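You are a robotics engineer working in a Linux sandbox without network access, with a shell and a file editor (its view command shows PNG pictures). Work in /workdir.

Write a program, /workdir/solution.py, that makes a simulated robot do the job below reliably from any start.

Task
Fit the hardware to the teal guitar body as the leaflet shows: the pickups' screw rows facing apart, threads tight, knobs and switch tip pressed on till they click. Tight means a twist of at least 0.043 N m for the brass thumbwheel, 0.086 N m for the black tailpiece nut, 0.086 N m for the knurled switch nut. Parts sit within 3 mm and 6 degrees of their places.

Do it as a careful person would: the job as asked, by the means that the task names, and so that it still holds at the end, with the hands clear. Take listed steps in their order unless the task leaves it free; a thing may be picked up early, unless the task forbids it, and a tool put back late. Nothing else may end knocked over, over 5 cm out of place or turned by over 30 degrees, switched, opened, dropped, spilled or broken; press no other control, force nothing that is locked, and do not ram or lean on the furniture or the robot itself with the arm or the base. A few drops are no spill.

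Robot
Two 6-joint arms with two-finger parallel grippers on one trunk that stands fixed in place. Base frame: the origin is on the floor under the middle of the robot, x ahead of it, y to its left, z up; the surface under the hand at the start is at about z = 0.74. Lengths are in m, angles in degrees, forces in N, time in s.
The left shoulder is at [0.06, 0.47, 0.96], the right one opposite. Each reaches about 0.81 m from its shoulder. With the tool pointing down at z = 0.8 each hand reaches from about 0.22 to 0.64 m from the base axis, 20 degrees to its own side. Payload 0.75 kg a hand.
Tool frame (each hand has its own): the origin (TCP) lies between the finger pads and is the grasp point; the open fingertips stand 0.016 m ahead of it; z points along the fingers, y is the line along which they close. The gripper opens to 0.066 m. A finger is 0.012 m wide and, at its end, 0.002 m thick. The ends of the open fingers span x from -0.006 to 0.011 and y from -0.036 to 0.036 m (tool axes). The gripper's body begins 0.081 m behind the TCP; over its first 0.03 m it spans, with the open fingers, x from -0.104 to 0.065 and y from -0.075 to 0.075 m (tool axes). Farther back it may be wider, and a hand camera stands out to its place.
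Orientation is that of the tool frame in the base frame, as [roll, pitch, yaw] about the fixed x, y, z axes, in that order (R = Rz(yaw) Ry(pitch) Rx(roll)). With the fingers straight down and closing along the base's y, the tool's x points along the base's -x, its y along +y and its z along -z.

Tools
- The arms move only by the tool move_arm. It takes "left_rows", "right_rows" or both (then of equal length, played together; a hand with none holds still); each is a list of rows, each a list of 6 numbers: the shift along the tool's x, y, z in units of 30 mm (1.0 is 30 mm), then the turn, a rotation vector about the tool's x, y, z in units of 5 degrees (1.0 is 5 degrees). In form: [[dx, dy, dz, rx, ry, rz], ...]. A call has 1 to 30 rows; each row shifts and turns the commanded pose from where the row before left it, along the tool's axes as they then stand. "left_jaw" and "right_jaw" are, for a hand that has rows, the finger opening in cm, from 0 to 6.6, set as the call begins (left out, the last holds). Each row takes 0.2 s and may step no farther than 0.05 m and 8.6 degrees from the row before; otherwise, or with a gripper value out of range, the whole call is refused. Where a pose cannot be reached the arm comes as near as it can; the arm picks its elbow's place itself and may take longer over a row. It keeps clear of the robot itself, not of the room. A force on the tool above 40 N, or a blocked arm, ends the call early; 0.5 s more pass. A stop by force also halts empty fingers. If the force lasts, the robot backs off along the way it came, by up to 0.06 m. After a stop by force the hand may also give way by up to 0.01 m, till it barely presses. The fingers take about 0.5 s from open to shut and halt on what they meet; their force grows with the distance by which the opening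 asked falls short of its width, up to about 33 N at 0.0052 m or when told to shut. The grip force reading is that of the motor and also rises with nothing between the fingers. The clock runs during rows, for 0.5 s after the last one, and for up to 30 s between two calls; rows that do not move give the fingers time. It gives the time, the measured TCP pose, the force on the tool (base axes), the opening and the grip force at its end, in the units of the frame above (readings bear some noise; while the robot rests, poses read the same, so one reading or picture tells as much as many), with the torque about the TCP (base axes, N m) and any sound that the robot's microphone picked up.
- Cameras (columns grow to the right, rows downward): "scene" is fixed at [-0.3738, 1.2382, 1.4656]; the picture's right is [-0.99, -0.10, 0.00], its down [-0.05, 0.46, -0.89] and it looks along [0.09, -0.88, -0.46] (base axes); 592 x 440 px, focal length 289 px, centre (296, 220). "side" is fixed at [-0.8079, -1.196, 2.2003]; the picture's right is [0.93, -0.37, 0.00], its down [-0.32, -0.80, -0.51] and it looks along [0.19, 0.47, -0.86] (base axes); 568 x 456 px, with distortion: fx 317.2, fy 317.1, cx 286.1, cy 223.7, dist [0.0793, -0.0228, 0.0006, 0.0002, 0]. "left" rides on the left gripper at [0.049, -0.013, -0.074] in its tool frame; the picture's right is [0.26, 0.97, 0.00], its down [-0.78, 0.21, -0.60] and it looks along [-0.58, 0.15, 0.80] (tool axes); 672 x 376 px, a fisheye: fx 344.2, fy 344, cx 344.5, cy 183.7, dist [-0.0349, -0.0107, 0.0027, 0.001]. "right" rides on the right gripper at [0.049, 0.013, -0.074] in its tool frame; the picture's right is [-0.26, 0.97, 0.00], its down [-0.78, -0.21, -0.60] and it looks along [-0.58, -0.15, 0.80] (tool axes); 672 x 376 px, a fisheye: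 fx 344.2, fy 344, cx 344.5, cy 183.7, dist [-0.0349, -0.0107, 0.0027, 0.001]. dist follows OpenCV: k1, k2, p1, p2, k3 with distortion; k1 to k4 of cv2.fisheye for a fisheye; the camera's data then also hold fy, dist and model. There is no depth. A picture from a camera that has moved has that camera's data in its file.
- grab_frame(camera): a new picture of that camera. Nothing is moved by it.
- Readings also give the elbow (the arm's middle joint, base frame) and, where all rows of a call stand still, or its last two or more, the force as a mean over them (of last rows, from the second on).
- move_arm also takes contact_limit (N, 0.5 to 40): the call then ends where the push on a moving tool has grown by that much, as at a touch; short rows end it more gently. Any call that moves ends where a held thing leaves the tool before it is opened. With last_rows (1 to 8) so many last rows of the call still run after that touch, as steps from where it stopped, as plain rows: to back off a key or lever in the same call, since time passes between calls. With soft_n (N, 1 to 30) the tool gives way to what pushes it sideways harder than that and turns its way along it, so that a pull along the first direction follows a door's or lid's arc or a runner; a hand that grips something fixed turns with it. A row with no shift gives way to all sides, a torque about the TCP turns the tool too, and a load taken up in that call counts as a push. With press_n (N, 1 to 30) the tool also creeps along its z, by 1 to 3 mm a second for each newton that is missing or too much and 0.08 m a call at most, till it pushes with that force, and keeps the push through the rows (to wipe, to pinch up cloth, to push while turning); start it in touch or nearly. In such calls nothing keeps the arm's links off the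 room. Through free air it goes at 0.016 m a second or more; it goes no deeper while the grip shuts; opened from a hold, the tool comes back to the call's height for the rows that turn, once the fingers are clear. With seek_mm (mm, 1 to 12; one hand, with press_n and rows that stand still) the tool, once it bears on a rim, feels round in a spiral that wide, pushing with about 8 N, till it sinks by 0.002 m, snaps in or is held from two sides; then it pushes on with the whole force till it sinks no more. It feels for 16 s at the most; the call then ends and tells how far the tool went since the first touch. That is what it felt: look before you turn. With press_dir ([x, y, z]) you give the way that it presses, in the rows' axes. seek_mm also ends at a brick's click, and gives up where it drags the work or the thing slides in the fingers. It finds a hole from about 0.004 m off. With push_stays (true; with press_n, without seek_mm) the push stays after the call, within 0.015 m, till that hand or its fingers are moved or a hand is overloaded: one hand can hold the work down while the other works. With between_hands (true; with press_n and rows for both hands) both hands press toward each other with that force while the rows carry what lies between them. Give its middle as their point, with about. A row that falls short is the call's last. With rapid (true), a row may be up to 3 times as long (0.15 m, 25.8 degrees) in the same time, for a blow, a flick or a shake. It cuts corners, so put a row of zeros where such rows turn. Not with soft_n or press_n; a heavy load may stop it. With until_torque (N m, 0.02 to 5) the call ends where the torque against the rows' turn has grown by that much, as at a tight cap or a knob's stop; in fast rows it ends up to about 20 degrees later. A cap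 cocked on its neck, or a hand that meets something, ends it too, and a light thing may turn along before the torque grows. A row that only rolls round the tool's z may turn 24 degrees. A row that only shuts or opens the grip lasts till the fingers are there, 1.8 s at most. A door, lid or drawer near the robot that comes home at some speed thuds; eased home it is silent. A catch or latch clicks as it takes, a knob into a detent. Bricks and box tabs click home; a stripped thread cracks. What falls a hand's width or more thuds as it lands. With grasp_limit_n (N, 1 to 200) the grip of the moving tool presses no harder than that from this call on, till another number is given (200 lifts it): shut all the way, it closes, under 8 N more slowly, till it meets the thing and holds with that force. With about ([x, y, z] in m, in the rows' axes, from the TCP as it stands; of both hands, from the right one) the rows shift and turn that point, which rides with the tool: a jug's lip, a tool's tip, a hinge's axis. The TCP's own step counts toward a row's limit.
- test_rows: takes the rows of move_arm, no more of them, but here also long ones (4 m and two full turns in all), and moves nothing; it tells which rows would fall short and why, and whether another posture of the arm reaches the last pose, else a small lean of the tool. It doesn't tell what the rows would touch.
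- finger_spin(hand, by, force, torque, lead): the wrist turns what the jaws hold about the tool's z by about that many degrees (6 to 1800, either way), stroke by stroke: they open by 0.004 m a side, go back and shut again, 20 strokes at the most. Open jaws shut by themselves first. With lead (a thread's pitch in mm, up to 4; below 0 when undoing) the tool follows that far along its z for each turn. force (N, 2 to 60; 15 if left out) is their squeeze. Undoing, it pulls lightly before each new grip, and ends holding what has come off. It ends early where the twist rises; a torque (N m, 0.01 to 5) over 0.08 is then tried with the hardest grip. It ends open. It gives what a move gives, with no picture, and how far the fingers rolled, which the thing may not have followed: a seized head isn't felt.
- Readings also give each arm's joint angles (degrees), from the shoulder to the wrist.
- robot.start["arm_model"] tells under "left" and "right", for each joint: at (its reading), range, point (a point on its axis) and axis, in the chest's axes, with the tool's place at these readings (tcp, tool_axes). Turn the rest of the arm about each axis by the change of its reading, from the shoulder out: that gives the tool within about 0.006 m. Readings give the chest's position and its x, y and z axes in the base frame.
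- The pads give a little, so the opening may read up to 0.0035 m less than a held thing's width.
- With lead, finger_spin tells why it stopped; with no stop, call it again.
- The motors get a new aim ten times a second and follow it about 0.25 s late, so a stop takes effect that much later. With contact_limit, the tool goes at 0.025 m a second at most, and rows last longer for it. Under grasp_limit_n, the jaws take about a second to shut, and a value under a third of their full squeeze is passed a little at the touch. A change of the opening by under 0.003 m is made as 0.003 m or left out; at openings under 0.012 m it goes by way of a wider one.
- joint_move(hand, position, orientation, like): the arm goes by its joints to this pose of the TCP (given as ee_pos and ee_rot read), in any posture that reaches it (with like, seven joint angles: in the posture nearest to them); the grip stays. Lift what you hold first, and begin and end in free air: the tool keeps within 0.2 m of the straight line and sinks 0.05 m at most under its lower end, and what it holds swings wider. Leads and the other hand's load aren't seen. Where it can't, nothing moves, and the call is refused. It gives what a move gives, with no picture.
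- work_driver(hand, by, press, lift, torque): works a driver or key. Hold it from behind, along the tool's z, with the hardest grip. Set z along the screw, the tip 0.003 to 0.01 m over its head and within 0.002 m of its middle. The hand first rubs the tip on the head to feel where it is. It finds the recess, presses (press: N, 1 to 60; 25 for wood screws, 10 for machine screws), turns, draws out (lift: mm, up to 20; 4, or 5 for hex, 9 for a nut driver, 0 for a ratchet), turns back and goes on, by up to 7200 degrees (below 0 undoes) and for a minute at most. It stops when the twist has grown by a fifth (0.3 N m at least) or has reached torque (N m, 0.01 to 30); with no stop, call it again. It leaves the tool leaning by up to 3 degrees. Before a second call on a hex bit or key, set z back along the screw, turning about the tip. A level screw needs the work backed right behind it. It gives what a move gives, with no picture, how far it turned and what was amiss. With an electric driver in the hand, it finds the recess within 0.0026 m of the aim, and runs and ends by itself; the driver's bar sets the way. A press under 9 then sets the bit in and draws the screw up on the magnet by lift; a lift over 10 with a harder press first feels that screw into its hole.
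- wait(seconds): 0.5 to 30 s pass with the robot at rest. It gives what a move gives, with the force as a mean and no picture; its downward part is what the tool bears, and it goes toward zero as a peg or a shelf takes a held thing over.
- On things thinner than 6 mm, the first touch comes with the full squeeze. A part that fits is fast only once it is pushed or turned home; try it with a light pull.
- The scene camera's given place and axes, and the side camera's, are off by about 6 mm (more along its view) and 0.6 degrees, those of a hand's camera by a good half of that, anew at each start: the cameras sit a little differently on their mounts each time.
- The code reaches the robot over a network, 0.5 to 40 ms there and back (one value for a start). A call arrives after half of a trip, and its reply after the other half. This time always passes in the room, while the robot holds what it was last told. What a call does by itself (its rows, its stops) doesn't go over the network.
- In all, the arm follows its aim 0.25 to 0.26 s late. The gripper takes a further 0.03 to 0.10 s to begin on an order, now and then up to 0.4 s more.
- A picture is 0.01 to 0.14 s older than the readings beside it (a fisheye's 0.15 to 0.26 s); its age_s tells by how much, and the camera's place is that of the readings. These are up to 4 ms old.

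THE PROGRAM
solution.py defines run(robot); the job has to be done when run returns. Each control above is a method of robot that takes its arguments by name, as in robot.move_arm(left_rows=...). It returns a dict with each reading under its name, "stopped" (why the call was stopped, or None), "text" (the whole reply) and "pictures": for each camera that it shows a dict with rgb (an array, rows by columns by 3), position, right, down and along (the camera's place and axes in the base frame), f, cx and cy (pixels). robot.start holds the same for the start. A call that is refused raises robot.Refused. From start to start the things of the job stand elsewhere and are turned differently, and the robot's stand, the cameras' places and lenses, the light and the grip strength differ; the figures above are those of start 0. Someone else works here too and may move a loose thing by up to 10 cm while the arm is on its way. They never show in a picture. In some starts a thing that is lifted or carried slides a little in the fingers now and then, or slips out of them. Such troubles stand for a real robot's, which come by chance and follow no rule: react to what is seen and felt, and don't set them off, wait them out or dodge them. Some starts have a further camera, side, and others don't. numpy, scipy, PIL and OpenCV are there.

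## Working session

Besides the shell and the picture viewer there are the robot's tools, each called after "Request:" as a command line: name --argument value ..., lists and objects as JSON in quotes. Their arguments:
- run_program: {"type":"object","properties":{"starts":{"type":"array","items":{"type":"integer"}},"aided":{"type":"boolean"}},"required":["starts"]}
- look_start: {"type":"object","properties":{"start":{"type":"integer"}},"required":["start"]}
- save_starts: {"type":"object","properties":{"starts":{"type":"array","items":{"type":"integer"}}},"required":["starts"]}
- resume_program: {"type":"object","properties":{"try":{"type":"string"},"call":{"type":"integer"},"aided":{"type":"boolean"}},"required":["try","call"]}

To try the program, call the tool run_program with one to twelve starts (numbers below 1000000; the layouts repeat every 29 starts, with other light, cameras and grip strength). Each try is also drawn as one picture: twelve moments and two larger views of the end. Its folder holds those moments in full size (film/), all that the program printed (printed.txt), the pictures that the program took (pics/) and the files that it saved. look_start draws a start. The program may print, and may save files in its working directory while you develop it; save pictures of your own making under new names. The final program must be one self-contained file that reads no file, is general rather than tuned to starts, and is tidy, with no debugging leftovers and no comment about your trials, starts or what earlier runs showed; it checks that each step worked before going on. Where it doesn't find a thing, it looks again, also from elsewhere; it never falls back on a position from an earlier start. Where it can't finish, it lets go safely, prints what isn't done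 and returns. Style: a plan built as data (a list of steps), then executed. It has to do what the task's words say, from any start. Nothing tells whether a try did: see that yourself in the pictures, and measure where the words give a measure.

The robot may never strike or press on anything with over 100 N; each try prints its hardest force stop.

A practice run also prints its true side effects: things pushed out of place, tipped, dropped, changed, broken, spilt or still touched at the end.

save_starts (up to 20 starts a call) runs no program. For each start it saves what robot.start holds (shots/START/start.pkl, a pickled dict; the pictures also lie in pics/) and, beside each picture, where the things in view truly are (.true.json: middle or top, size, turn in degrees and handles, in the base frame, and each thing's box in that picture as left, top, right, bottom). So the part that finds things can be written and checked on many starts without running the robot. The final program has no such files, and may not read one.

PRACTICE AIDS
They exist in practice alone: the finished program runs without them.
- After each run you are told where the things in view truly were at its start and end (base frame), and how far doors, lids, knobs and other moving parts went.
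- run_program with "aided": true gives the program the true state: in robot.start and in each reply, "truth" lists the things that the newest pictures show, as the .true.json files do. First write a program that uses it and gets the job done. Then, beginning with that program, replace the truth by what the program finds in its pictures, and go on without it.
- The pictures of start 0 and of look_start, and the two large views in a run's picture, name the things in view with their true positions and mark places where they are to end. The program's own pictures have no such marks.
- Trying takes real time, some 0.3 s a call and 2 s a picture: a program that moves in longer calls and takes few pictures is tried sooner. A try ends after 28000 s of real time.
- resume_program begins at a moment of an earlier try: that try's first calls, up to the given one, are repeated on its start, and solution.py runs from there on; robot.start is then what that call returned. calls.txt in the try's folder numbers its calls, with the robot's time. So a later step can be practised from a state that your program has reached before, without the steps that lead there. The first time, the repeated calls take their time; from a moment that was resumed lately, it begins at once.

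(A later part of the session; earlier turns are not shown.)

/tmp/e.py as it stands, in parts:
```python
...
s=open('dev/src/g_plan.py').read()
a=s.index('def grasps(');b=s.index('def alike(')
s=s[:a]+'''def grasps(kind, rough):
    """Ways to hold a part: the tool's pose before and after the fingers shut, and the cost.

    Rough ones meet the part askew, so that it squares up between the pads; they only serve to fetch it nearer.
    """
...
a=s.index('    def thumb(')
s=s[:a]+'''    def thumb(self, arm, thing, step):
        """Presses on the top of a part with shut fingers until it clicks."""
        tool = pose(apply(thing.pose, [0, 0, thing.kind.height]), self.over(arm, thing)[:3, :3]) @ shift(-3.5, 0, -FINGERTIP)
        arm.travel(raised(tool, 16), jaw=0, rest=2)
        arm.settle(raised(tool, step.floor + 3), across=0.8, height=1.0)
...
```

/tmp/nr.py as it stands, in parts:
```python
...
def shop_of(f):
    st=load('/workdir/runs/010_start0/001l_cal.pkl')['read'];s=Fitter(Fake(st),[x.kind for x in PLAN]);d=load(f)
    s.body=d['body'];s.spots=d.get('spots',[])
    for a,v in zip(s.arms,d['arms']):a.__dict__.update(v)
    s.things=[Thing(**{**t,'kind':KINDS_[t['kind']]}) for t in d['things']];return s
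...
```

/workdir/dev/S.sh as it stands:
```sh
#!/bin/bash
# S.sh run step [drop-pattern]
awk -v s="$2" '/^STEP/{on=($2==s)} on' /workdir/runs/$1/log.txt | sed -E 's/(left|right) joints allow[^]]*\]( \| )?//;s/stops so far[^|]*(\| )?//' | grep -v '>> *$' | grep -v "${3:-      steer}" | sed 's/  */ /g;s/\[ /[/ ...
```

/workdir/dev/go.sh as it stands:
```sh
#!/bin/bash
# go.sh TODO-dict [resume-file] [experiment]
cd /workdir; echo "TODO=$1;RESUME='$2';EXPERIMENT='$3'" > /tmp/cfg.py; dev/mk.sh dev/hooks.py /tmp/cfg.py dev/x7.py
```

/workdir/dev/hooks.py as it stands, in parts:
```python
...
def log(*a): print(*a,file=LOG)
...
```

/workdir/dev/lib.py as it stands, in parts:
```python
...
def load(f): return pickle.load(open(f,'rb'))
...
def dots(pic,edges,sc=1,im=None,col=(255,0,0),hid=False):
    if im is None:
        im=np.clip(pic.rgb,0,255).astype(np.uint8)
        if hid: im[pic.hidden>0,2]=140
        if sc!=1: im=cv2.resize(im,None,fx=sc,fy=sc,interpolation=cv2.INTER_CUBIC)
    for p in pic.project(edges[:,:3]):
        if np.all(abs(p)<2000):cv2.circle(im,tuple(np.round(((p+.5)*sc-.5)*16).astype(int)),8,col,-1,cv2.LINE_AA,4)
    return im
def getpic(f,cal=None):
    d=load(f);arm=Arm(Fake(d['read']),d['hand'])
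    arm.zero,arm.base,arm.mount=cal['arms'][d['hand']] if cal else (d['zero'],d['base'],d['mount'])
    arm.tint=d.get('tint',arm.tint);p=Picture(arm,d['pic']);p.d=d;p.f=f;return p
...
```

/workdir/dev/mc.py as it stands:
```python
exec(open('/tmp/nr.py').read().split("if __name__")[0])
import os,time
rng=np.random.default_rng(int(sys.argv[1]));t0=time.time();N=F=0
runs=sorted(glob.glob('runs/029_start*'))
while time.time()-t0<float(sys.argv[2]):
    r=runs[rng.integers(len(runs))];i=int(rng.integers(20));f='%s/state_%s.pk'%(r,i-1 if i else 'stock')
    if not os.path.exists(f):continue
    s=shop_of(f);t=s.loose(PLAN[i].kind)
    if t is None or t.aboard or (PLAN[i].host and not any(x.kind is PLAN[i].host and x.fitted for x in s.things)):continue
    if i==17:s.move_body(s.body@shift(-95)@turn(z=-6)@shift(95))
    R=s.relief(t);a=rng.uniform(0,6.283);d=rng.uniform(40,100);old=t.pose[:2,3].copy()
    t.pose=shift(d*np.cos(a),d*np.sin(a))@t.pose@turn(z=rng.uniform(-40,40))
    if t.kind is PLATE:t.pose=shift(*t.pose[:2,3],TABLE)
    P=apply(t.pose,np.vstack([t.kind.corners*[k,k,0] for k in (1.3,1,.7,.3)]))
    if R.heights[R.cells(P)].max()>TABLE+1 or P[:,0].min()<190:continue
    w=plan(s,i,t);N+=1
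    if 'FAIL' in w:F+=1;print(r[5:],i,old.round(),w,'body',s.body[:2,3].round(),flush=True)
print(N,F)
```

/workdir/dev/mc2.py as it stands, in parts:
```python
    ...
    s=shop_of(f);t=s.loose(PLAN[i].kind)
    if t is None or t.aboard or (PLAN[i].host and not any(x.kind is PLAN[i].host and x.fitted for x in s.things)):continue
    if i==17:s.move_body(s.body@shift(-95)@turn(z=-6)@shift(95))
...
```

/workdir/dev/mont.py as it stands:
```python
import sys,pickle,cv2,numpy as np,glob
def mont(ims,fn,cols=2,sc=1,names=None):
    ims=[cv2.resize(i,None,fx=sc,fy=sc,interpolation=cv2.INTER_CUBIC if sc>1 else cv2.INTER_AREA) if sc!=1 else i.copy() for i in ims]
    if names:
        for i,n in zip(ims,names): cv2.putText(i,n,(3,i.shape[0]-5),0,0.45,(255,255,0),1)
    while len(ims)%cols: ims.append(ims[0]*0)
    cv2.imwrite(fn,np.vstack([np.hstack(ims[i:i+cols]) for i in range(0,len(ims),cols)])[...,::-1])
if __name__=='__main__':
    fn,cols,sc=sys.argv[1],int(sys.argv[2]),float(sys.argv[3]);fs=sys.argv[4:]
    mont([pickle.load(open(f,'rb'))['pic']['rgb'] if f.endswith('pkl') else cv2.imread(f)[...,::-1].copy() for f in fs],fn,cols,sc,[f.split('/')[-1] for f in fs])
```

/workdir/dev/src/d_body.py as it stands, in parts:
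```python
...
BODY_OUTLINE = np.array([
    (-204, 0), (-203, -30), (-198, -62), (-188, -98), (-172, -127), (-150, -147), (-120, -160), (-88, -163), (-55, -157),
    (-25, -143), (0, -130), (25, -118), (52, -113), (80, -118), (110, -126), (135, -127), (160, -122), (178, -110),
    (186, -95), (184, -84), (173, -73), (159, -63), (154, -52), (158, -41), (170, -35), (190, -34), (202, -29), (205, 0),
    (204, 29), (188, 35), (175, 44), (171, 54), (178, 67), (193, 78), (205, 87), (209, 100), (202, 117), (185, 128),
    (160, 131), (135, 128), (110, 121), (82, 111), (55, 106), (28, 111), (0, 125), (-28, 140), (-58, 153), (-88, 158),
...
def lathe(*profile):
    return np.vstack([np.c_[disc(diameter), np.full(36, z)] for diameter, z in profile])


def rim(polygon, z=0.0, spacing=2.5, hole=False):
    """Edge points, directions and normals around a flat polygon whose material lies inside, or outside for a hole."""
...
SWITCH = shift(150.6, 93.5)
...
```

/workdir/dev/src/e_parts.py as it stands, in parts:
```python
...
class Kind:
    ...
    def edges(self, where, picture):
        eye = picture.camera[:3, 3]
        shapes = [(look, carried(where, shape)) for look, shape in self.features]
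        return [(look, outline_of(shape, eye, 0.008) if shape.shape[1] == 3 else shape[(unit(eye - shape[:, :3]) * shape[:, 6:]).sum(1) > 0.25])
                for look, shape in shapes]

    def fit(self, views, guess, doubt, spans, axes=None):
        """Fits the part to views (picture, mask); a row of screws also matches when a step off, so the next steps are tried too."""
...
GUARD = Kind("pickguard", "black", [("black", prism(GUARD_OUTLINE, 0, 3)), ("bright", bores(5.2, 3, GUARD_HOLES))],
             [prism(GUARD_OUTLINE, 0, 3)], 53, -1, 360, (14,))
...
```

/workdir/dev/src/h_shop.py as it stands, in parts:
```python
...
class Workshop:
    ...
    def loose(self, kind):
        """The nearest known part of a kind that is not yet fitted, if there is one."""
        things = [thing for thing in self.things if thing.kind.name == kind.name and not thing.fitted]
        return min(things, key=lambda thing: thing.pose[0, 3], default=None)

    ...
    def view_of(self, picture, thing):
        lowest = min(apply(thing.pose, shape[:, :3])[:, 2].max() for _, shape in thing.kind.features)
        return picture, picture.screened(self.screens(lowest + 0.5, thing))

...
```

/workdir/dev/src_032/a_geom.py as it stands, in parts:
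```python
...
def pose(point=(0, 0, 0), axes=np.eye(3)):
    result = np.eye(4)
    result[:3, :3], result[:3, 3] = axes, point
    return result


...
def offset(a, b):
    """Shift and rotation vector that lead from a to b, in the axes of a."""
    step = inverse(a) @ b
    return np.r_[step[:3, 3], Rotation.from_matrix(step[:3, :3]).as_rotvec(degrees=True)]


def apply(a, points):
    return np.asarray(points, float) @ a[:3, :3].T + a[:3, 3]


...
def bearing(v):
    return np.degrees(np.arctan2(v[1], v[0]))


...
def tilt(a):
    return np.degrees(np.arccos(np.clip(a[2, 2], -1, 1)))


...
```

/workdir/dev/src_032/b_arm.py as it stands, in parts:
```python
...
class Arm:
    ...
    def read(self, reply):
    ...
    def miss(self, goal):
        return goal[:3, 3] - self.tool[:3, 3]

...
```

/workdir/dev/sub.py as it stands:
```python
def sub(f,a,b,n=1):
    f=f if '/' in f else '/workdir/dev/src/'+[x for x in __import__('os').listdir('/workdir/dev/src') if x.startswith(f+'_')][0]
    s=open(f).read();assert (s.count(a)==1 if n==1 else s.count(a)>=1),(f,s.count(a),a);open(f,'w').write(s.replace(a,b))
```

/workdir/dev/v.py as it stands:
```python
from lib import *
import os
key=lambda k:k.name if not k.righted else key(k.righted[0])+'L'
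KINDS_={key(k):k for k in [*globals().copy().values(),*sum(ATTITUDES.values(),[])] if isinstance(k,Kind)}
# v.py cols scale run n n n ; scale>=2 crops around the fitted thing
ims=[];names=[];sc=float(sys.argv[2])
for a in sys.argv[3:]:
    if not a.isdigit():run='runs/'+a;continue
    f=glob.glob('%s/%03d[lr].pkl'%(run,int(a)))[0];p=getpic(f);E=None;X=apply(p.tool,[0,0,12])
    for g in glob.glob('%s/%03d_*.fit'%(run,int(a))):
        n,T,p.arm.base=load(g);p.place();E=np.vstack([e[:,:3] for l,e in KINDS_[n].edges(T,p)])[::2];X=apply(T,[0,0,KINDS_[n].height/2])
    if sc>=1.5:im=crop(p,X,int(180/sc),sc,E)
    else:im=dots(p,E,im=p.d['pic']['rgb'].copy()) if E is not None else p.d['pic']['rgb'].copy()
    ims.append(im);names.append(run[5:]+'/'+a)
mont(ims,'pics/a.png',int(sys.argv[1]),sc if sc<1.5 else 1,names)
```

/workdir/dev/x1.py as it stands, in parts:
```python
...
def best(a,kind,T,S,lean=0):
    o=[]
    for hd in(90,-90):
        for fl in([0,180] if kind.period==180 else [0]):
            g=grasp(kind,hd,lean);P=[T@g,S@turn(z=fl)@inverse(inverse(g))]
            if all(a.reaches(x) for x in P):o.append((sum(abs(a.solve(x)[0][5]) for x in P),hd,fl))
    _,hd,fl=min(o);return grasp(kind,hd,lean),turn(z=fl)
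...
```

```bash
cd /workdir; python3 dev/v.py 2 0.8 032_start172 142 144 148 154; python3 - <<'E'
import pickle,glob
for n in (142,143,144,154):
    d=pickle.load(open(glob.glob('/workdir/runs/032_start172/%d[lr].pkl'%n)[0],'rb'))
    print(n,[{k:v for k,v in t.items() if k in('centre','yaw','tilt','foot_top_z')} for t in d['truth'] if 'guard' in t['name']])
E
for d in runs/029* runs/032*; do echo $(basename $d) $(dev/S.sh $(basename $d) 16 | grep "inspect\| at \|shut" | head -3 | sed 's/ t[0-9]* #[0-9]*//;s/ ff.*//;s/inspect p[0-9]* pickguard//' | awk '{if($1=="at"||$1=="shut")print $1,$4,$NF; else print $3,$4,$5,$7}'); done
```

```text
142 [{'centre': [0.605, -0.319, 0.749], 'yaw': -91.0, 'tilt': 0, 'foot_top_z': [0.748, 0.751]}]
143 [{'centre': [0.594, -0.315, 0.747], 'yaw': -79.0, 'tilt': 13, 'foot_top_z': [0.736, 0.757]}]
144 [{'centre': [0.594, -0.315, 0.747], 'yaw': -79.0, 'tilt': 13, 'foot_top_z': [0.736, 0.757]}]
154 [{'centre': [0.594, -0.315, 0.747], 'yaw': -79.0, 'tilt': 13, 'foot_top_z': [0.736, 0.757]}]
029_start117
029_start123 1.5 0.2 -0. 164/189 at 0.26 66.0 shut -3.62 51.3
029_start128 0.5 0.2 0. 218/241 at -0.11 65.9 shut 0.7 51.4
029_start129 -2.5 0.6 0.2 184/237 at -0.68 65.9 shut -0.88 51.3
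029_start130 0.6 0.2 -0. 228/243 at 0.66 65.9 shut 1.36 51.5
029_start134 -2.3 0.6 -0. 236/259 at 0.07 66.1 shut 0.45 51.7
029_start135 0.6 0.5 0. 239/255 at -0.64 65.4 shut -0.24 51.3
029_start138 -2.8 0.5 -0. 214/232 at -0.15 65.9 shut -0.2 51.4
029_start142
032_start150 -1.6 0.4 -0. 226/248 at 0.06 65.5 shut 0.75 51.7
032_start153 -2. 0.6 -0. 214/234 at -0.19 65.5 shut 0.21 51.2
032_start154 1.3 0.5 0.1 219/243 at 0.35 66.0 shut 0.52 51.3
032_start155 2.7 2.3 2.1 214/241 at 0.21 66.0 shut 0.34 51.5
032_start160 0.7 0.3 0.1 231/243 at 0.21 65.7 shut -1.5 51.5
032_start161 1.8 0.2 0. 226/252 at 0.44 65.9 shut 0.67 51.3
032_start162 -2.4 0.5 0. 223/245 at 0.22 65.9 shut 0.03 51.7
032_start166 -1.1 0.4 -0. 217/234 at -0.16 66.0 shut -0.25 51.2
032_start169 -2.5 0.5 -0. 215/233 at 0.52 66.0 shut 0.71 51.5
032_start172 1.7 5.3 1.1 206/244 at -0.24 65.9 shut -0.02 0.0
```

View /workdir/pics/a.png

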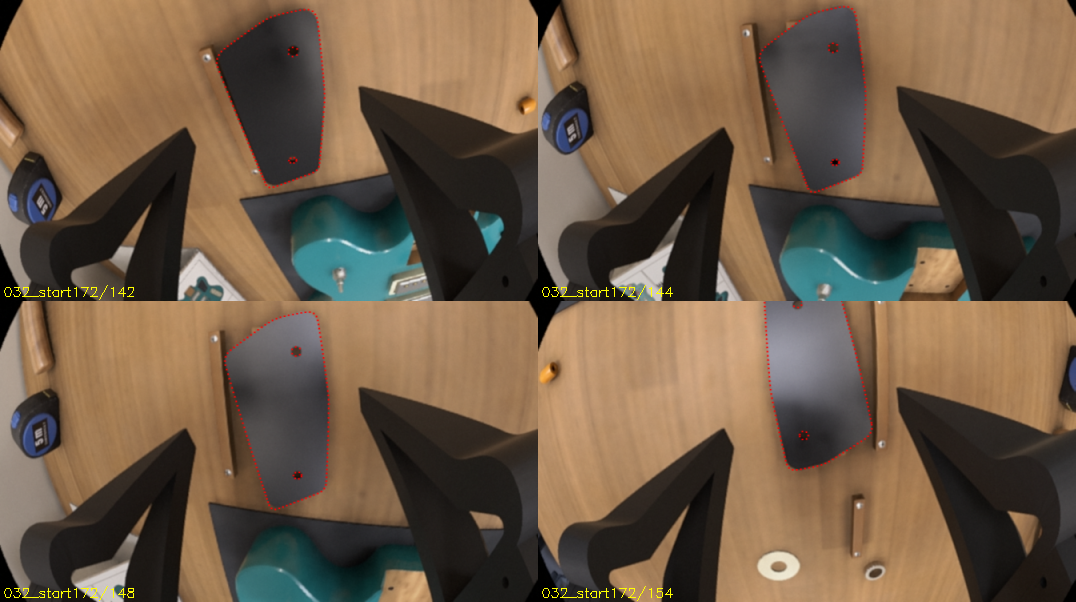

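```bash
cd /workdir; cat > /tmp/t1.py <<'E'
exec(open('/tmp/nr.py').read())
import re
for run in sorted(glob.glob('runs/032*')+glob.glob('runs/029*')):
    L=open(run+'/log.txt').read()
    if 'STEP 16' not in L:continue
    n=int(re.findall(r'inspect p(\d+)',L.split('STEP 16')[1])[0]);s=shop_of(run+'/state_15.pk');t=s.loose(GUARD)
    p=getpic(glob.glob('%s/%03d[lr].pkl'%(run,n))[0]);v=s.view_of(p,t);o=[]
    for doubt in ((5,5,1,.3,.3,6),(5,5,2,1,1,6),(5,5,3,10,10,6)):
        f=GUARD.fit([v],t.pose,doubt,(20,14,8,5,3,2),np.eye(4));o.append('%s %d/%d'%(offset(t.pose,f.pose)[2:5].round(1),f.matched,f.seen))
    print(run[5:],*o)
E
python3 /tmp/t1.py
```

```text
029_start123 [ 1.5  0.2 -0. ] 164/189 [ 2.   0.7 -0. ] 164/189 [2.1 0.9 0.4] 163/189
029_start128 [0.5 0.2 0. ] 218/241 [ 0.7  0.3 -0. ] 220/241 [ 0.7  0.4 -0.1] 218/241
029_start129 [-2.5  0.6  0.2] 184/237 [-2.5  1.6  1.4] 201/236 [-2.4  1.5  3.1] 200/237
029_start130 [ 0.6  0.2 -0. ] 228/243 [ 0.7  0.4 -0.2] 228/243 [ 0.7  0.4 -0.5] 228/243
029_start134 [-2.3  0.6 -0. ] 236/259 [-2.3  0.7 -0.1] 236/259 [-2.3  0.7 -0.1] 236/259
029_start135 [0.6 0.5 0. ] 239/255 [ 0.7  0.6 -0. ] 239/255 [ 0.8  0.6 -0.1] 239/255
029_start138 [-2.8  0.5 -0. ] 214/232 [-2.8  0.6 -0.3] 215/232 [-2.8  0.7 -0.7] 217/234
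032_start150 [-1.6  0.4 -0. ] 226/248 [-1.5  0.6 -0.2] 229/248 [-1.6  0.6 -0.4] 230/248
032_start153 [-2.   0.6 -0. ] 214/234 [-2.   0.7 -0.2] 213/234 [-2.   0.8 -0.5] 214/234
032_start154 [1.3 0.5 0.1] 219/243 [1.6 0.7 0.1] 220/243 [ 1.7  0.7 -0. ] 221/243
032_start155 [1.  1.  0.2] 193/240 [2.4 2.2 1.1] 210/241 [2.5 2.3 2.1] 214/241
032_start160 [0.7 0.3 0.1] 231/243 [0.9 0.5 0.1] 231/243 [0.9 0.5 0.1] 232/243
032_start161 [1.8 0.2 0. ] 226/252 [2.  0.3 0.1] 229/252 [2.  0.3 0.2] 229/252
032_start162 [-2.4  0.5  0. ] 223/245 [-2.4  0.6 -0. ] 221/244 [-2.4  0.6 -0. ] 221/244
032_start166 [-1.1  0.4 -0. ] 217/234 [-1.   0.6 -0.2] 220/234 [-0.9  0.6 -0.7] 221/234
032_start169 [-2.5  0.5 -0. ] 215/233 [-2.5  0.6 -0.3] 215/233 [-2.5  0.7 -0.8] 218/234
032_start172 [-0.4  0.9  0. ] 156/246 [1.5 5.1 0.7] 204/244 [1.7 5.3 1.2] 206/244
```

```bash
cd /workdir; cat > /tmp/t1.py <<'E'
exec(open('/tmp/nr.py').read())
ims=[]
for run,n in(('runs/032_start172',142),):
    s=shop_of(run+'/state_15.pk');t=s.loose(GUARD);p=getpic(glob.glob('%s/%03d[lr].pkl'%(run,n))[0]);v=s.view_of(p,t)
    print(p.joints,p.arm.zero,p.arm.base,p.d['pic'].get('age_s'),t.pose[:3,3])
    for doubt in ((5,5,1,.3,.3,6),(5,5,3,10,10,6)):
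        f=GUARD.fit([v],t.pose,doubt,(20,14,8,5,3,2),np.eye(4));print(f.pose[:3,3],bearing(f.pose[:2,0]))
        E=np.vstack([e[:,:3] for l,e in GUARD.edges(f.pose,p)][::1]+[apply(s.body,rim(BODY_OUTLINE)[:,:3])]+[apply(s.body@SWITCH,lathe((12,0)))[::3]])
        im=dots(p,E[::2],2.0);ims.append(im[:,380:1000])
mont(ims,'pics/a.png',2,1,['level','free'])
E
python3 /tmp/t1.py; grep -n "^#120[6-9]\|^#1210" runs/032_start172/trace.txt | cut -c1-330
```

```text
[ 13.99  46.21  64.56  -2.97  64.02 -75.81] [-2.14 -0.31 -0.03  4.79  3.08 -2.7 ] [ 0.28 -2.79 -0.08] 0.166 [ 597.65 -327.15  749.32]
[ 598.46 -325.75  748.97] 178.15329171725463
[ 598.41 -326.79  751.02] 178.8603051254254
1024:#1206 l 11 66.0 {} from [54.79 46.44 44.55 -1.5  85.15  2.82] to [54.57 56.44 37.1  -2.09 89.08 72.89] q [54.51 56.62 38.5  -2.12 88.59 72.44] felt [54.5  56.31 37.86 -2.11 88.76 72.47] new [54.56 56.21 37.76 -2.09 88.8  72.63] xyz [389.36  10.83 851.3 ] F [-17.  24.  -2.]
1025:#1208 l 14 None {} from [54.56 56.21 37.76 -2.09 88.8  72.63] to [  9.87 -16.7  132.45  -2.05  63.04  12.73] q [ 10.39 -15.54 132.31  -1.92  62.81  13.24] felt [ 10.42 -16.75 132.63  -1.96  63.02  13.23] new [ 10.22 -16.73 132.54  -2.02  63.02  13.05] xyz [299.81 428.83 930.34] F [11. -2.  0.]
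1026:#1209 r 18 66.0 {} from [ 12.11 -16.3  132.72  -4.59  60.04  12.6 ] to [ 14.13  46.45  64.16  -2.92  63.86 -75.85] q [ 13.99  46.21  64.56  -2.97  64.02 -75.81] felt [ 14.04  46.29  64.81  -2.92  63.78 -75.77] new [ 14.14  45.9   64.48  -2.88  63.83 -75.91] xyz [ 594.12 -354.73  821.65] F [4. 1. 6.]
```

View /workdir/pics/a.png

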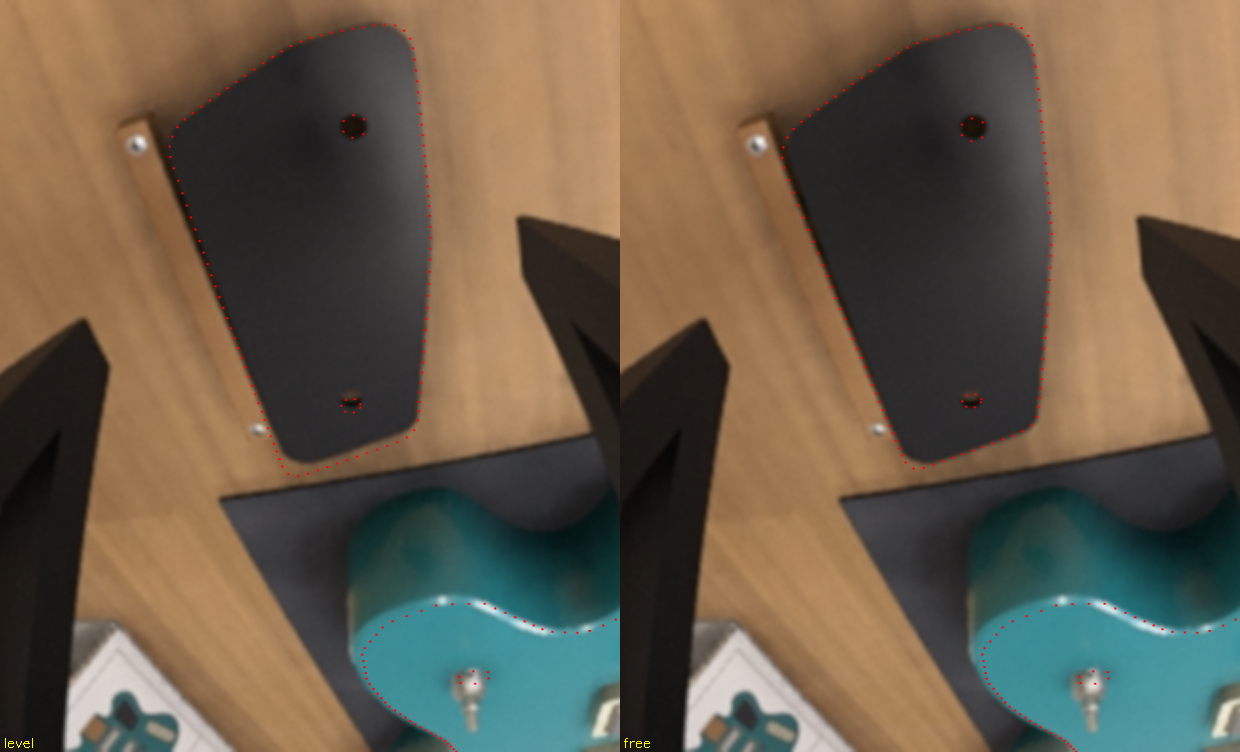

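```bash
cd /workdir; cat > /tmp/e1.py <<'E'
from sub import sub
sub('f','if slanted.quality > best.quality + 0.08:','if slanted.quality > best.quality + 0.08 and tilt(slanted.pose) > 7:')
sub('i','if arm.miss(tool)[2] < -2.5:','if arm.miss(tool)[2] < min(kind.grip, 0) - 2.5:')
E
PYTHONPATH=dev:$PYTHONPATH python3 /tmp/e1.py; sed -i 's/PLAN\[i\].host and not any(x.kind is PLAN\[i\].host /PLAN[i].hosts and not any(x.kind in PLAN[i].hosts /' dev/mc.py dev/mc2.py; dev/go.sh "{161:[16,17,18,19],166:[16,17,18,19],155:[16,17,18,19],150:[16,17,18,19],160:[16,17,18,19],172:[16,17,18,19]}"
```

```text
(no output)
```

Request:
run_program --starts '[161,166,155,150,160,172]' --aided true

```text
start 161: the program ran to its end; ended at 520 s after 308 calls; force stops 0; side effects: none; picture: runs/033_start161/film.png
truly, at the start (base frame, m): teal guitar body middle [0.447, 0.077, 0.776], turned -90.0 degrees; covered pickup middle [0.388, 0.415, 0.752], turned -82.0 degrees; cream pickup ring middle [0.678, 0.454, 0.744], turned -115.0 degrees; covered pickup middle [0.31, 0.432, 0.752], turned -177.0 degrees; cream pickup ring middle [0.538, 0.375, 0.744], turned 142.0 degrees; six-saddle bridge middle [0.508, 0.472, 0.747], turned -83.0 degrees; chrome tailpiece middle [0.712, 0.355, 0.747], turned 72.0 degrees; cream control panel middle [0.346, -0.241, 0.756], turned -84.0 degrees; output jack middle [0.661, -0.273, 0.753], turned 162.0 degrees; round switch plate middle [0.63, -0.351, 0.741], turned -83.0 degrees; black pickguard middle [0.573, -0.227, 0.749], turned -90.0 degrees; brass thumbwheel middle [0.493, -0.373, 0.744], turned -61.0 degrees; black tailpiece nut middle [0.496, -0.3, 0.747], turned 102.0 degrees; brass thumbwheel middle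 [0.441, -0.194, 0.744], turned 117.0 degrees; black tailpiece nut middle [0.636, -0.146, 0.747], turned -48.0 degrees; chrome dome knob middle [0.439, -0.32, 0.75], turned 72.0 degrees
truly, at the end (base frame, m): teal guitar body middle [0.431, 0.076, 0.776], turned -95.0 degrees; covered pickup middle [0.388, 0.415, 0.752], turned -82.0 degrees; cream pickup ring middle [0.678, 0.454, 0.744], turned -115.0 degrees; covered pickup middle [0.31, 0.432, 0.752], turned -177.0 degrees; cream pickup ring middle [0.538, 0.375, 0.744], turned 142.0 degrees; six-saddle bridge middle [0.508, 0.472, 0.747], turned -83.0 degrees; chrome tailpiece middle [0.712, 0.355, 0.747], turned 72.0 degrees; cream control panel middle [0.346, -0.241, 0.756], turned -84.0 degrees; output jack middle [0.661, -0.273, 0.753], turned 162.0 degrees; black pickguard middle [0.343, -0.005, 0.795], turned -95.0 degrees; brass thumbwheel middle [0.493, -0.373, 0.744], turned -61.0 degrees; chrome dome knob middle [0.34, -0.418, 0.75], turned -45.0 degrees; chrome dome knob middle [0.411, -0.419, 0.75], turned 178.0 degrees; black machine head middle [0.331, -0.514, 0.763], turned -86.0 degrees; black machine head middle [0.331, -0.572, 0.763], turned -93.0 degrees; black machine head middle [0.331, -0.626, 0.763], turned -88.0 degrees

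start 166: the program ran to its end; ended at 536 s after 328 calls; force stops 0; side effects: none; picture: runs/033_start166/film.png
truly, at the start (base frame, m): teal guitar body middle [0.447, 0.027, 0.776], turned -90.0 degrees; covered pickup middle [0.278, 0.308, 0.752], turned -176.0 degrees; cream pickup ring middle [0.452, 0.295, 0.744], turned -177.0 degrees; covered pickup middle [0.295, 0.397, 0.752], turned -75.0 degrees; cream pickup ring middle [0.475, 0.401, 0.744], turned 111.0 degrees; six-saddle bridge middle [0.578, 0.327, 0.747], turned 40.0 degrees; chrome tailpiece middle [0.655, 0.347, 0.747], turned 6.0 degrees; cream control panel middle [0.405, -0.276, 0.756], turned 8.0 degrees; output jack middle [0.452, -0.474, 0.753], turned 15.0 degrees; round switch plate middle [0.572, -0.389, 0.749], turned -81.0 degrees; black pickguard middle [0.573, -0.277, 0.749], turned -90.0 degrees; brass thumbwheel middle [0.522, -0.473, 0.744], turned -9.0 degrees; black tailpiece nut middle [0.708, -0.264, 0.747], turned 168.0 degrees; brass thumbwheel middle [0.27, -0.25, 0.744], turned 67.0 degrees; black tailpiece nut middle [0.387, -0.334, 0.747], turned -75.0 degrees; chrome dome knob middle [0.38, -0.439, 0.75], turned 87.0 degrees
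truly, at the end (base frame, m): teal guitar body middle [0.443, 0.023, 0.776], turned -91.0 degrees; covered pickup middle [0.278, 0.308, 0.752], turned -176.0 degrees; cream pickup ring middle [0.452, 0.295, 0.744], turned -177.0 degrees; covered pickup middle [0.295, 0.397, 0.752], turned -75.0 degrees; cream pickup ring middle [0.475, 0.401, 0.744], turned 111.0 degrees; six-saddle bridge middle [0.578, 0.327, 0.747], turned 40.0 degrees; chrome tailpiece middle [0.655, 0.347, 0.747], turned 6.0 degrees; cream control panel middle [0.405, -0.276, 0.756], turned 8.0 degrees; output jack middle [0.452, -0.474, 0.753], turned 15.0 degrees; round switch plate middle [0.535, -0.127, 0.788], turned 58.0 degrees; black pickguard middle [0.361, -0.064, 0.795], turned -91.0 degrees; brass thumbwheel middle [0.522, -0.473, 0.744], turned -9.0 degrees; black tailpiece nut middle [0.708, -0.264, 0.747], turned 168.0 degrees; brass thumbwheel middle [0.27, -0.25, 0.744], turned 67.0 degrees; chrome dome knob middle [0.38, -0.439, 0.75], turned 87.0 degrees; chrome dome knob middle [0.517, -0.339, 0.75], turned 112.0 degrees
switch plate: the switch plate lies badly in the fingers
switch nut: the fingers lost the switch nut

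start 155: the program ran to its end; ended at 436 s after 265 calls; force stops 0; side effects: none; picture: runs/033_start155/film.png
truly, at the start (base frame, m): teal guitar body middle [0.447, 0.027, 0.776], turned -90.0 degrees; covered pickup middle [0.651, 0.293, 0.752], turned 85.0 degrees; cream pickup ring middle [0.469, 0.304, 0.744], turned 171.0 degrees; covered pickup middle [0.307, 0.338, 0.752], turned 117.0 degrees; cream pickup ring middle [0.539, 0.405, 0.744], turned 100.0 degrees; six-saddle bridge middle [0.359, 0.268, 0.747], turned -97.0 degrees; chrome tailpiece middle [0.652, 0.402, 0.747], turned -52.0 degrees; cream control panel middle [0.27, -0.309, 0.756], turned 87.0 degrees; output jack middle [0.345, -0.235, 0.753], turned -90.0 degrees; round switch plate middle [0.477, -0.286, 0.741], turned -114.0 degrees; black pickguard middle [0.556, -0.277, 0.749], turned -91.0 degrees; brass thumbwheel middle [0.352, -0.304, 0.744], turned -68.0 degrees; black tailpiece nut middle [0.705, -0.259, 0.747], turned 178.0 degrees; brass thumbwheel middle [0.687, -0.401, 0.744], turned 174.0 degrees; black tailpiece nut middle [0.51, -0.396, 0.747], turned -56.0 degrees; chrome dome knob middle [0.304, -0.429, 0.75], turned 36.0 degrees
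truly, at the end (base frame, m): teal guitar body middle [0.446, 0.024, 0.776], turned -90.0 degrees; covered pickup middle [0.651, 0.293, 0.752], turned 85.0 degrees; cream pickup ring middle [0.469, 0.304, 0.744], turned 171.0 degrees; covered pickup middle [0.307, 0.338, 0.752], turned 117.0 degrees; cream pickup ring middle [0.539, 0.405, 0.744], turned 100.0 degrees; six-saddle bridge middle [0.359, 0.268, 0.747], turned -97.0 degrees; chrome tailpiece middle [0.652, 0.402, 0.747], turned -52.0 degrees; cream control panel middle [0.27, -0.309, 0.756], turned 87.0 degrees; output jack middle [0.345, -0.235, 0.753], turned -90.0 degrees; round switch plate middle [0.541, -0.124, 0.788], turned -15.0 degrees; black pickguard middle [0.365, -0.064, 0.795], turned -90.0 degrees; brass thumbwheel middle [0.352, -0.304, 0.744], turned -68.0 degrees; brass thumbwheel middle [0.687, -0.401, 0.744], turned 174.0 degrees; black tailpiece nut middle [0.51, -0.396, 0.747], turned -56.0 degrees; chrome dome knob middle [0.304, -0.429, 0.75], turned 36.0 degrees; chrome dome knob middle [0.436, -0.354, 0.75], turned 86.0 degrees

start 150: the program ran to its end; ended at 462 s after 256 calls; force stops 0; side effects: none; picture: runs/033_start150/film.png
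truly, at the start (base frame, m): teal guitar body middle [0.447, 0.027, 0.776], turned -90.0 degrees; covered pickup middle [0.315, 0.291, 0.752], turned -89.0 degrees; cream pickup ring middle [0.469, 0.316, 0.744], turned -89.0 degrees; covered pickup middle [0.339, 0.378, 0.752], turned -124.0 degrees; cream pickup ring middle [0.453, 0.403, 0.744], turned -11.0 degrees; six-saddle bridge middle [0.571, 0.364, 0.747], turned 60.0 degrees; chrome tailpiece middle [0.672, 0.383, 0.747], turned -135.0 degrees; cream control panel middle [0.308, -0.307, 0.756], turned -92.0 degrees; output jack middle [0.415, -0.236, 0.753], turned 79.0 degrees; round switch plate middle [0.7, -0.273, 0.741], turned -122.0 degrees; black pickguard middle [0.573, -0.277, 0.749], turned -90.0 degrees; brass thumbwheel middle [0.532, -0.467, 0.744], turned 46.0 degrees; black tailpiece nut middle [0.661, -0.21, 0.747], turned -112.0 degrees; brass thumbwheel middle [0.665, -0.379, 0.744], turned -40.0 degrees; black tailpiece nut middle [0.664, -0.335, 0.747], turned -179.0 degrees; chrome dome knob middle [0.254, -0.264, 0.75], turned -161.0 degrees
truly, at the end (base frame, m): teal guitar body middle [0.447, 0.026, 0.776], turned -90.0 degrees; covered pickup middle [0.315, 0.291, 0.752], turned -89.0 degrees; cream pickup ring middle [0.469, 0.316, 0.744], turned -89.0 degrees; covered pickup middle [0.339, 0.378, 0.752], turned -124.0 degrees; cream pickup ring middle [0.453, 0.403, 0.744], turned -11.0 degrees; six-saddle bridge middle [0.571, 0.364, 0.747], turned 60.0 degrees; chrome tailpiece middle [0.672, 0.383, 0.747], turned -135.0 degrees; cream control panel middle [0.308, -0.307, 0.756], turned -92.0 degrees; output jack middle [0.415, -0.236, 0.753], turned 79.0 degrees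; round switch plate middle [0.541, -0.121, 0.788], turned -177.0 degrees; black pickguard middle [0.365, -0.063, 0.795], turned -91.0 degrees; brass thumbwheel middle [0.532, -0.467, 0.744], turned 46.0 degrees; brass thumbwheel middle [0.665, -0.379, 0.744], turned -40.0 degrees; black tailpiece nut middle [0.664, -0.335, 0.747], turned -179.0 degrees; chrome dome knob middle [0.254, -0.264, 0.75], turned -161.0 degrees; chrome dome knob middle [0.379, -0.428, 0.75], turned -137.0 degrees

start 160: the program ran to its end; ended at 477 s after 269 calls; force stops 0; side effects: none; picture: runs/033_start160/film.png
truly, at the start (base frame, m): teal guitar body middle [0.444, -0.023, 0.776], turned -91.0 degrees; covered pickup middle [0.288, 0.256, 0.752], turned -172.0 degrees; cream pickup ring middle [0.422, 0.27, 0.744], turned 1.0 degrees; covered pickup middle [0.344, 0.345, 0.752], turned -92.0 degrees; cream pickup ring middle [0.507, 0.277, 0.744], turned 88.0 degrees; six-saddle bridge middle [0.615, 0.303, 0.747], turned -158.0 degrees; chrome tailpiece middle [0.687, 0.313, 0.747], turned -11.0 degrees; cream control panel middle [0.312, -0.359, 0.756], turned -88.0 degrees; output jack middle [0.431, -0.286, 0.753], turned -66.0 degrees; round switch plate middle [0.535, -0.436, 0.741], turned -79.0 degrees; black pickguard middle [0.576, -0.335, 0.749], turned -94.0 degrees; brass thumbwheel middle [0.412, -0.384, 0.744], turned 121.0 degrees; black tailpiece nut middle [0.488, -0.484, 0.747], turned -37.0 degrees; brass thumbwheel middle [0.41, -0.504, 0.744], turned 15.0 degrees; black tailpiece nut middle [0.707, -0.351, 0.747], turned -98.0 degrees; chrome dome knob middle [0.547, -0.497, 0.75], turned -104.0 degrees
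truly, at the end (base frame, m): teal guitar body middle [0.445, -0.025, 0.776], turned -91.0 degrees; covered pickup middle [0.288, 0.256, 0.752], turned -172.0 degrees; cream pickup ring middle [0.422, 0.27, 0.744], turned 1.0 degrees; covered pickup middle [0.344, 0.345, 0.752], turned -92.0 degrees; cream pickup ring middle [0.507, 0.277, 0.744], turned 88.0 degrees; six-saddle bridge middle [0.615, 0.303, 0.747], turned -158.0 degrees; chrome tailpiece middle [0.687, 0.313, 0.747], turned -11.0 degrees; cream control panel middle [0.312, -0.359, 0.756], turned -88.0 degrees; output jack middle [0.431, -0.286, 0.753], turned -66.0 degrees; round switch plate middle [0.538, -0.174, 0.788], turned 47.0 degrees; black pickguard middle [0.363, -0.113, 0.795], turned -91.0 degrees; brass thumbwheel middle [0.412, -0.384, 0.744], turned 121.0 degrees; black tailpiece nut middle [0.488, -0.484, 0.747], turned -37.0 degrees; brass thumbwheel middle [0.41, -0.504, 0.744], turned 15.0 degrees; black tailpiece nut middle [0.707, -0.351, 0.747], turned -98.0 degrees; chrome dome knob middle [0.547, -0.497, 0.75], turned -104.0 degrees
switch plate: the switch plate is not in the fingers

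start 172: the program ran to its end; ended at 485 s after 294 calls; force stops 1, the hardest at 40 N; side effects: none; picture: runs/033_start172/film.png
truly, at the start (base frame, m): teal guitar body middle [0.497, -0.023, 0.776], turned -90.0 degrees; covered pickup middle [0.357, 0.268, 0.752], turned 17.0 degrees; cream pickup ring middle [0.526, 0.259, 0.744], turned -83.0 degrees; covered pickup middle [0.355, 0.364, 0.752], turned -132.0 degrees; cream pickup ring middle [0.459, 0.363, 0.744], turned -49.0 degrees; six-saddle bridge middle [0.624, 0.261, 0.747], turned -24.0 degrees; chrome tailpiece middle [0.701, 0.203, 0.747], turned 174.0 degrees; cream control panel middle [0.346, -0.349, 0.756], turned -95.0 degrees; output jack middle [0.716, -0.335, 0.753], turned -102.0 degrees; round switch plate middle [0.563, -0.463, 0.741], turned -52.0 degrees; black pickguard middle [0.605, -0.319, 0.749], turned -91.0 degrees; brass thumbwheel middle [0.308, -0.138, 0.744], turned 95.0 degrees; black tailpiece nut middle [0.531, -0.331, 0.747], turned 48.0 degrees; brass thumbwheel middle [0.578, -0.409, 0.744], turned 161.0 degrees; black tailpiece nut middle [0.356, -0.464, 0.747], turned 180.0 degrees; chrome dome knob middle [0.701, -0.254, 0.75], turned -35.0 degrees
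truly, at the end (base frame, m): teal guitar body middle [0.496, -0.025, 0.776], turned -91.0 degrees; covered pickup middle [0.357, 0.268, 0.752], turned 17.0 degrees; cream pickup ring middle [0.526, 0.259, 0.744], turned -83.0 degrees; covered pickup middle [0.355, 0.364, 0.752], turned -132.0 degrees; cream pickup ring middle [0.459, 0.363, 0.744], turned -49.0 degrees; six-saddle bridge middle [0.624, 0.261, 0.747], turned -24.0 degrees; chrome tailpiece middle [0.701, 0.203, 0.747], turned 174.0 degrees; cream control panel middle [0.346, -0.349, 0.756], turned -95.0 degrees; output jack middle [0.716, -0.335, 0.753], turned -102.0 degrees; black pickguard middle [0.414, -0.112, 0.795], turned -91.0 degrees; brass thumbwheel middle [0.308, -0.138, 0.744], turned 95.0 degrees; black tailpiece nut middle [0.531, -0.331, 0.747], turned 48.0 degrees; brass thumbwheel middle [0.578, -0.409, 0.744], turned 161.0 degrees; black tailpiece nut middle [0.356, -0.464, 0.747], turned 180.0 degrees; chrome dome knob middle [0.701, -0.254, 0.75], turned -35.0 degrees; chrome dome knob middle [0.759, -0.442, 0.75], turned -175.0 degrees
```

```bash
cd /workdir; for s in 161 166 155 150 160 172; do echo == $s; for k in 16 17 18 19; do dev/S.sh 033_start$s $k | grep "STEP\| host \| over \|^ in \[\| seek \|TROUBLE\|released\|FAILED\|truth\|force on" | sed -E 's/ t[0-9]+ #.*//;s/^ (host|over|in|seek) \[([^ ]+ [^ ]+ [^ ]+)[^]]*\]/ \1 \2/;s/released p[0-9]+ [a-z ]+\[([^ ]+ [^ ]+ [^ ]+)[^]]*\]/rel \1/' | tr '\n' ';' | cut -c1-600; echo; done; done
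```

```text
== 161
STEP 16 pickguard t114; over -0.24 0.17 9.92; in -0.26 -0.93 4.21; rel -0.2 -0.9 -0.1 214/240; truth [([88.0, -81.0, 8.0], [7, 10], -90.0, 0)];

STEP 17 switch plate t171; host -1.57 1.32 0.21 27 43; over 0.21 -0.5 13.17; in 0.29 1.02 8.44; rel 0.2 -0.7 1.2 91/103; truth [([147.0, 95.0, 1.0], [0, 2], -70.0, 0)];

STEP 18 switch nut t234; host -0.22 0.55 -0.55 64 67; over 0.23 -0.13 10.07; in 0.31 0.74 7.16; host -0.69 1.31 1.55 74 91; over 0.02 0.1 10.7; in 0.19 -0.06 6.2; host 1.5 0.4 0.96 69 69; rel -0.2 -1. 1.8 75/54; truth [([148.0, 93.0, 5.0], [2, 9], 45.0, 0)];

STEP 19 switch tip t430; host -1.02 -0.92 1.11 60 60; host -0.87 -1.54 2.02 67 53; over -0.13 2.54 12.43; in 0.32 0.83 4.69; host -0.02 -0.16 -0.31 57 59; host -0.06 -0.67 0.22 47 32; rel 0.1 0.4 -1.5 32/34; truth [];

== 166
STEP 16 pickguard t110; over -0.03 -0.23 10.11; in -0.09 0.04 4.3; rel 0.6 0.6 0.8 208/227; truth [([89.0, -81.0, 8.0], [7, 10], -90.0, 0)];

STEP 17 switch plate t169; host -1.56 1.47 -0.48 28 40;TROUBLE the switch plate lies badly in the fingers; host -0.07 -0.03 -0.59 27 40; over -0.19 -0.61 12.66; in -0.1 -0.54 5.96; rel 0.3 -0. 2.6 93/103; rel 0.5 0.9 1. 178/206; truth [([147.0, 95.0, 1.0], [0, 2], -54.0, 0)];

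STEP 18 switch nut t243; host 0.76 -0.02 1.17 55 73; over -0.18 -0.02 10.11; in 0.11 -0.7 5.63;TROUBLE the fingers lost the switch nut; host -0.11 -0.21 0.38 70 70; host 1.96 -0.89 -0.45 62 62; rel -0.1 0.3 1.6 52/54; truth [([147.0, 95.0, 5.0], [2, 9], -18.0, 0)];

STEP 19 switch tip t445; host 0.45 -0.84 1.33 59 61; host 0.16 -0.64 2.36 59 56; over -0.25 0.31 10.28; in -0.01 -0.06 4.47; host 1.07 -1.3 -2.04 55 55; host 0.82 -0.84 -1.48 45 34; rel -0.1 0.2 -1.2 30/33; truth [([148.0, 95.0, 23.0], [14, 33], -120.0, 6)];

== 155
STEP 16 pickguard t111; over -0.14 -0.28 10.8; in -0.18 -0.32 4.64; rel -0.2 -0.5 0.6 211/239; truth [([88.0, -81.0, 8.0], [7, 10], -90.0, 0)];

STEP 17 switch plate t171; host -2.65 0.86 0.58 27 37; over -0.05 0.13 12.7; in 0.04 0.1 5.9; rel -0.2 -0.4 1.8 92/103; truth [([147.0, 95.0, 1.0], [0, 2], -102.0, 0)];

STEP 18 switch nut t203; host -0.2 0.74 1.36 60 69; over 0.15 0.33 11.32; in -0.01 -1.05 6.09; host 5.76 -3.03 1.39 54 63; rel -0.1 -0.8 2.1 64/54; truth [([148.0, 94.0, 5.0], [2, 9], -179.0, 0)];

STEP 19 switch tip t366; host -0.9 -0.1 1.47 65 65; host -0.78 -0.75 2.4 81 60; over -0. -0. 10.63; in 0.42 0.72 4.13; host 0.82 -0.73 -0.99 58 58; host 0.53 -1.1 -0.97 35 30; rel 0.6 -1.3 -5. 18/29; truth [];

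== 150
STEP 16 pickguard t112; over 0.37 0.25 10.25; in 0.48 0.63 3.64; rel 0.3 0.7 0.8 233/260; truth [([89.0, -81.0, 8.0], [7, 10], -90.0, 0)];

STEP 17 switch plate t170; host -0.76 -1.36 0.97 11 14; over -1.07 0.28 11.38; in 0.38 0.16 6.28; rel 0.4 0.1 0.1 88/103; truth [([147.0, 94.0, 1.0], [0, 2], -136.0, 0)];

STEP 18 switch nut t215; host -0.37 -0.55 -1.05 70 79; over 0.15 -0.09 10.41; in 0.21 0.09 6.61; host 2.06 -0.5 0.84 65 65; rel 0. -0.6 2. 62/55; truth [([147.0, 94.0, 5.0], [2, 9], -92.0, 0)];

STEP 19 switch tip t390; host 0.53 -1.34 -1.99 56 56; host 0.59 -2.01 -0.68 76 63; over -0.37 0.12 10.01; in -0.06 0.95 5.6; host 0.3 0.3 -0.12 58 59; host 0.3 0.1 0.35 45 32; rel -0.1 -0.1 -0.8 33/35; truth [([147.0, 94.0, 23.0], [14, 32], -99.0, 2)];

== 160
STEP 16 pickguard t114; over 0.22 0.23 11.12; in 0.42 0.13 3.7; rel 0.3 0.2 0.1 199/225; truth [([89.0, -80.0, 8.0], [7, 10], -91.0, 0)];

STEP 17 switch plate t168;TROUBLE the switch plate is not in the fingers; host -0.05 0.5 -0.73 27 42; over -0.22 -0.08 12.39; in -0.04 -0.25 5.64; rel 0.6 -0.2 2.1 91/103; truth [([147.0, 96.0, 1.0], [0, 2], -55.0, 0)];

STEP 18 switch nut t226; host 0. 0.57 1.58 44 44; over 0.07 0.28 10.97; in -0.36 0.28 5.44; host 2.17 1.1 0.48 70 70; rel -0. -1.1 3. 68/56; host -0.91 -0.66 0.32 70 70; rel -0.4 -0.3 0.4 117/116; truth [];

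STEP 19 switch tip t386; host 0.08 0.38 -0.6 51 51; host 0.17 -0.27 1.04 57 48; over 0.2 0.23 10.26; in -0.01 0.45 5.05; host 0.48 0.23 -0.55 60 60; host 0.59 -0.17 -0.17 38 28; rel -0.1 0.2 -1. 29/31; truth [];

== 172
STEP 16 pickguard t111; over -0.04 0.15 9.96; in -0.19 0.45 3.54; rel -0.5 -0.6 -0. 219/252; truth [([88.0, -81.0, 8.0], [7, 10], -90.0, 0)];

STEP 17 switch plate t171; host -0.46 0.41 -0.51 31 45; over -0.01 -0.09 12.96; in 0.02 0.09 7.24; rel 0.5 -0.5 2.3 81/103; truth [([147.0, 95.0, 1.0], [0, 2], -40.0, 0)];

STEP 18 switch nut t214; host 0.15 0.13 1.57 64 80; over -0.05 -0.41 9.9; in 0.08 0.32 5.68; host 1.09 -1.65 -0.42 71 84; over -0.08 0. 10.69; #161 >> stopped in row 2 (right hand): the force on the tool passed its limit at 40 N (the readings are from after the stop); in -0.08 0.43 5.04; host 2.84 -0.42 0.83 57 57; rel -0.4 -0.8 2.7 61/57; host -1.69 0.41 0.22 70 70; rel -0.7 0.3 0.5 112/116; truth [];

STEP 19 switch tip t391; host -0.05 -0.08 0.83 69 70; host -0.74 -0.26 1.41 66 63; over -0.8 -0.86 8.8; in 0.11 1.36 4.33; host 2.43 -2.23 -0.58 54 54; host 1.74 -2.49 -0. 47 37; rel 0.2 0.2 -0.9 30/34; truth [];
```

```bash
cd /workdir; cat > /tmp/t2.py <<'E'
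from lib import *
for run in sorted(glob.glob('runs/02[7-9]*')+glob.glob('runs/03*')):
    fs=sorted(glob.glob(run+'/[0-9][0-9][0-9][lr].pkl'))[::-1][:1]
    for f in fs:
        T=load(f)['truth'] or []
        o=[(t['name'][-4:],t['tilt'],t['foot_top_z']) for t in T if t['name'].endswith(('tip','knob')) and t['centre'][2]>.79]
        if any(x[0]==' tip' for x in o):print(run[5:],o)
E
PYTHONPATH=dev:$PYTHONPATH python3 /tmp/t2.py; dev/S.sh 033_start166 19 | tail -12; ls runs/033_start166 | grep -v pkl | grep -v fit; grep -h "released.*switch tip" runs/029*/log.txt runs/03*/log.txt | sed 's/  */ /g' | awk '{print $5,$6,$7,$8,$9,$10,$11}' | tr '\n' ';'
```

```text
033_start150 [(' tip', 2, [0.801, 0.819])]
033_start166 [(' tip', 6, [0.801, 0.82])]
 in [-0.01 -0.06 4.47 0.36 0.12 -0.23] t522 #317 gap 10.2 ff 33 F [11. 8. 5.] 
 down [-0.28 0.23 2.2 0.66 0.12 -0.18] t524 #319 gap 10.2 ff 33 F [10. 9. 9.] 
 press 9 [-0.27 -0.13 1.41] t526 #321 gap 10.2 ff 33 F [-9. -8. 12.] 
 #322 >> heard: snap
 press 12 [-0.58 -0.27 -2.59] t527 #322 gap 10.2 ff 33 F [7. 4. 18.] 
 body [0.73 -0.59 -2.87 0.06 -0.13 -0.22] 130 130
 host [1.07 -1.3 -2.04 0.09 -0.15 -0.22] 55 55
 host [0.82 -0.84 -1.48 0.12 -0.19 -0.17] 45 34
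 released p62 switch tip [-0.1 0.2 -1.2 0.5 -0.3 -0.] 30/33
 truth [([148.0, 95.0, 23.0], [14, 33], -120.0, 6)]
== saved 19 call 327
END fails [] t536
calls.txt
film
film.png
log.txt
pics
printed.txt
solution.py
state_16.pk
state_17.pk
state_18.pk
state_19.pk
state_stock.pk
trace.txt
[ 0.1 0.3 -1.2 0.4 -0.1 -0.;[ 0. -0.1 -0.7 -0.3 -0.1 -0.;[ 0. 0.1 0.3 -0.1 -0.2 0.;[ 0.2 0.4 0.3 0.2 -0.2 -0.;[-0. 0.2 -0.3 0.3 0. -0. ];[-0.2 -1.4 -6.8 0.2 -0.2 0. ];[-0. -0. -0.7 0.1 0. -0. ];[ 0.1 0.4 -0. 0.5 0.5 0.;[ 0.1 0.2 -1. 0.5 -0. 0.;[-0.2 -0.1 1.1 -0.6 -0. -0. ];[ 0.1 -0.8 -1.6 -0.6 -0.2 0.;[ 0.3 -0.9 -2.4 -0.3 -0.2 -0.;[-0. 0.3 -1.2 0.5 -0.1 -0. ];[-0.1 -0.7 -2. -0.3 0.2 -0. ];[ 0.2 0.2 -0.4 0.3 -0.1 0.;[-0.1 0.2 1.2 -0.1 0.3 -0. ];[-0.1 -0.1 -0.8 -0.2 0. 0. ];[ 0.6 -1.3 -5. 0.1 -0.2 0.;[-0.1 0.2 -1. 0.3 -0.2 0. ];[ 0.1 0.4 -1.5 0.8 -0. 0.;[-0.1 0.2 -1.2 0.5 -0.3 -0. ];[ 0.2 0.2 -0.9 0.4 0.1 -0.;
```

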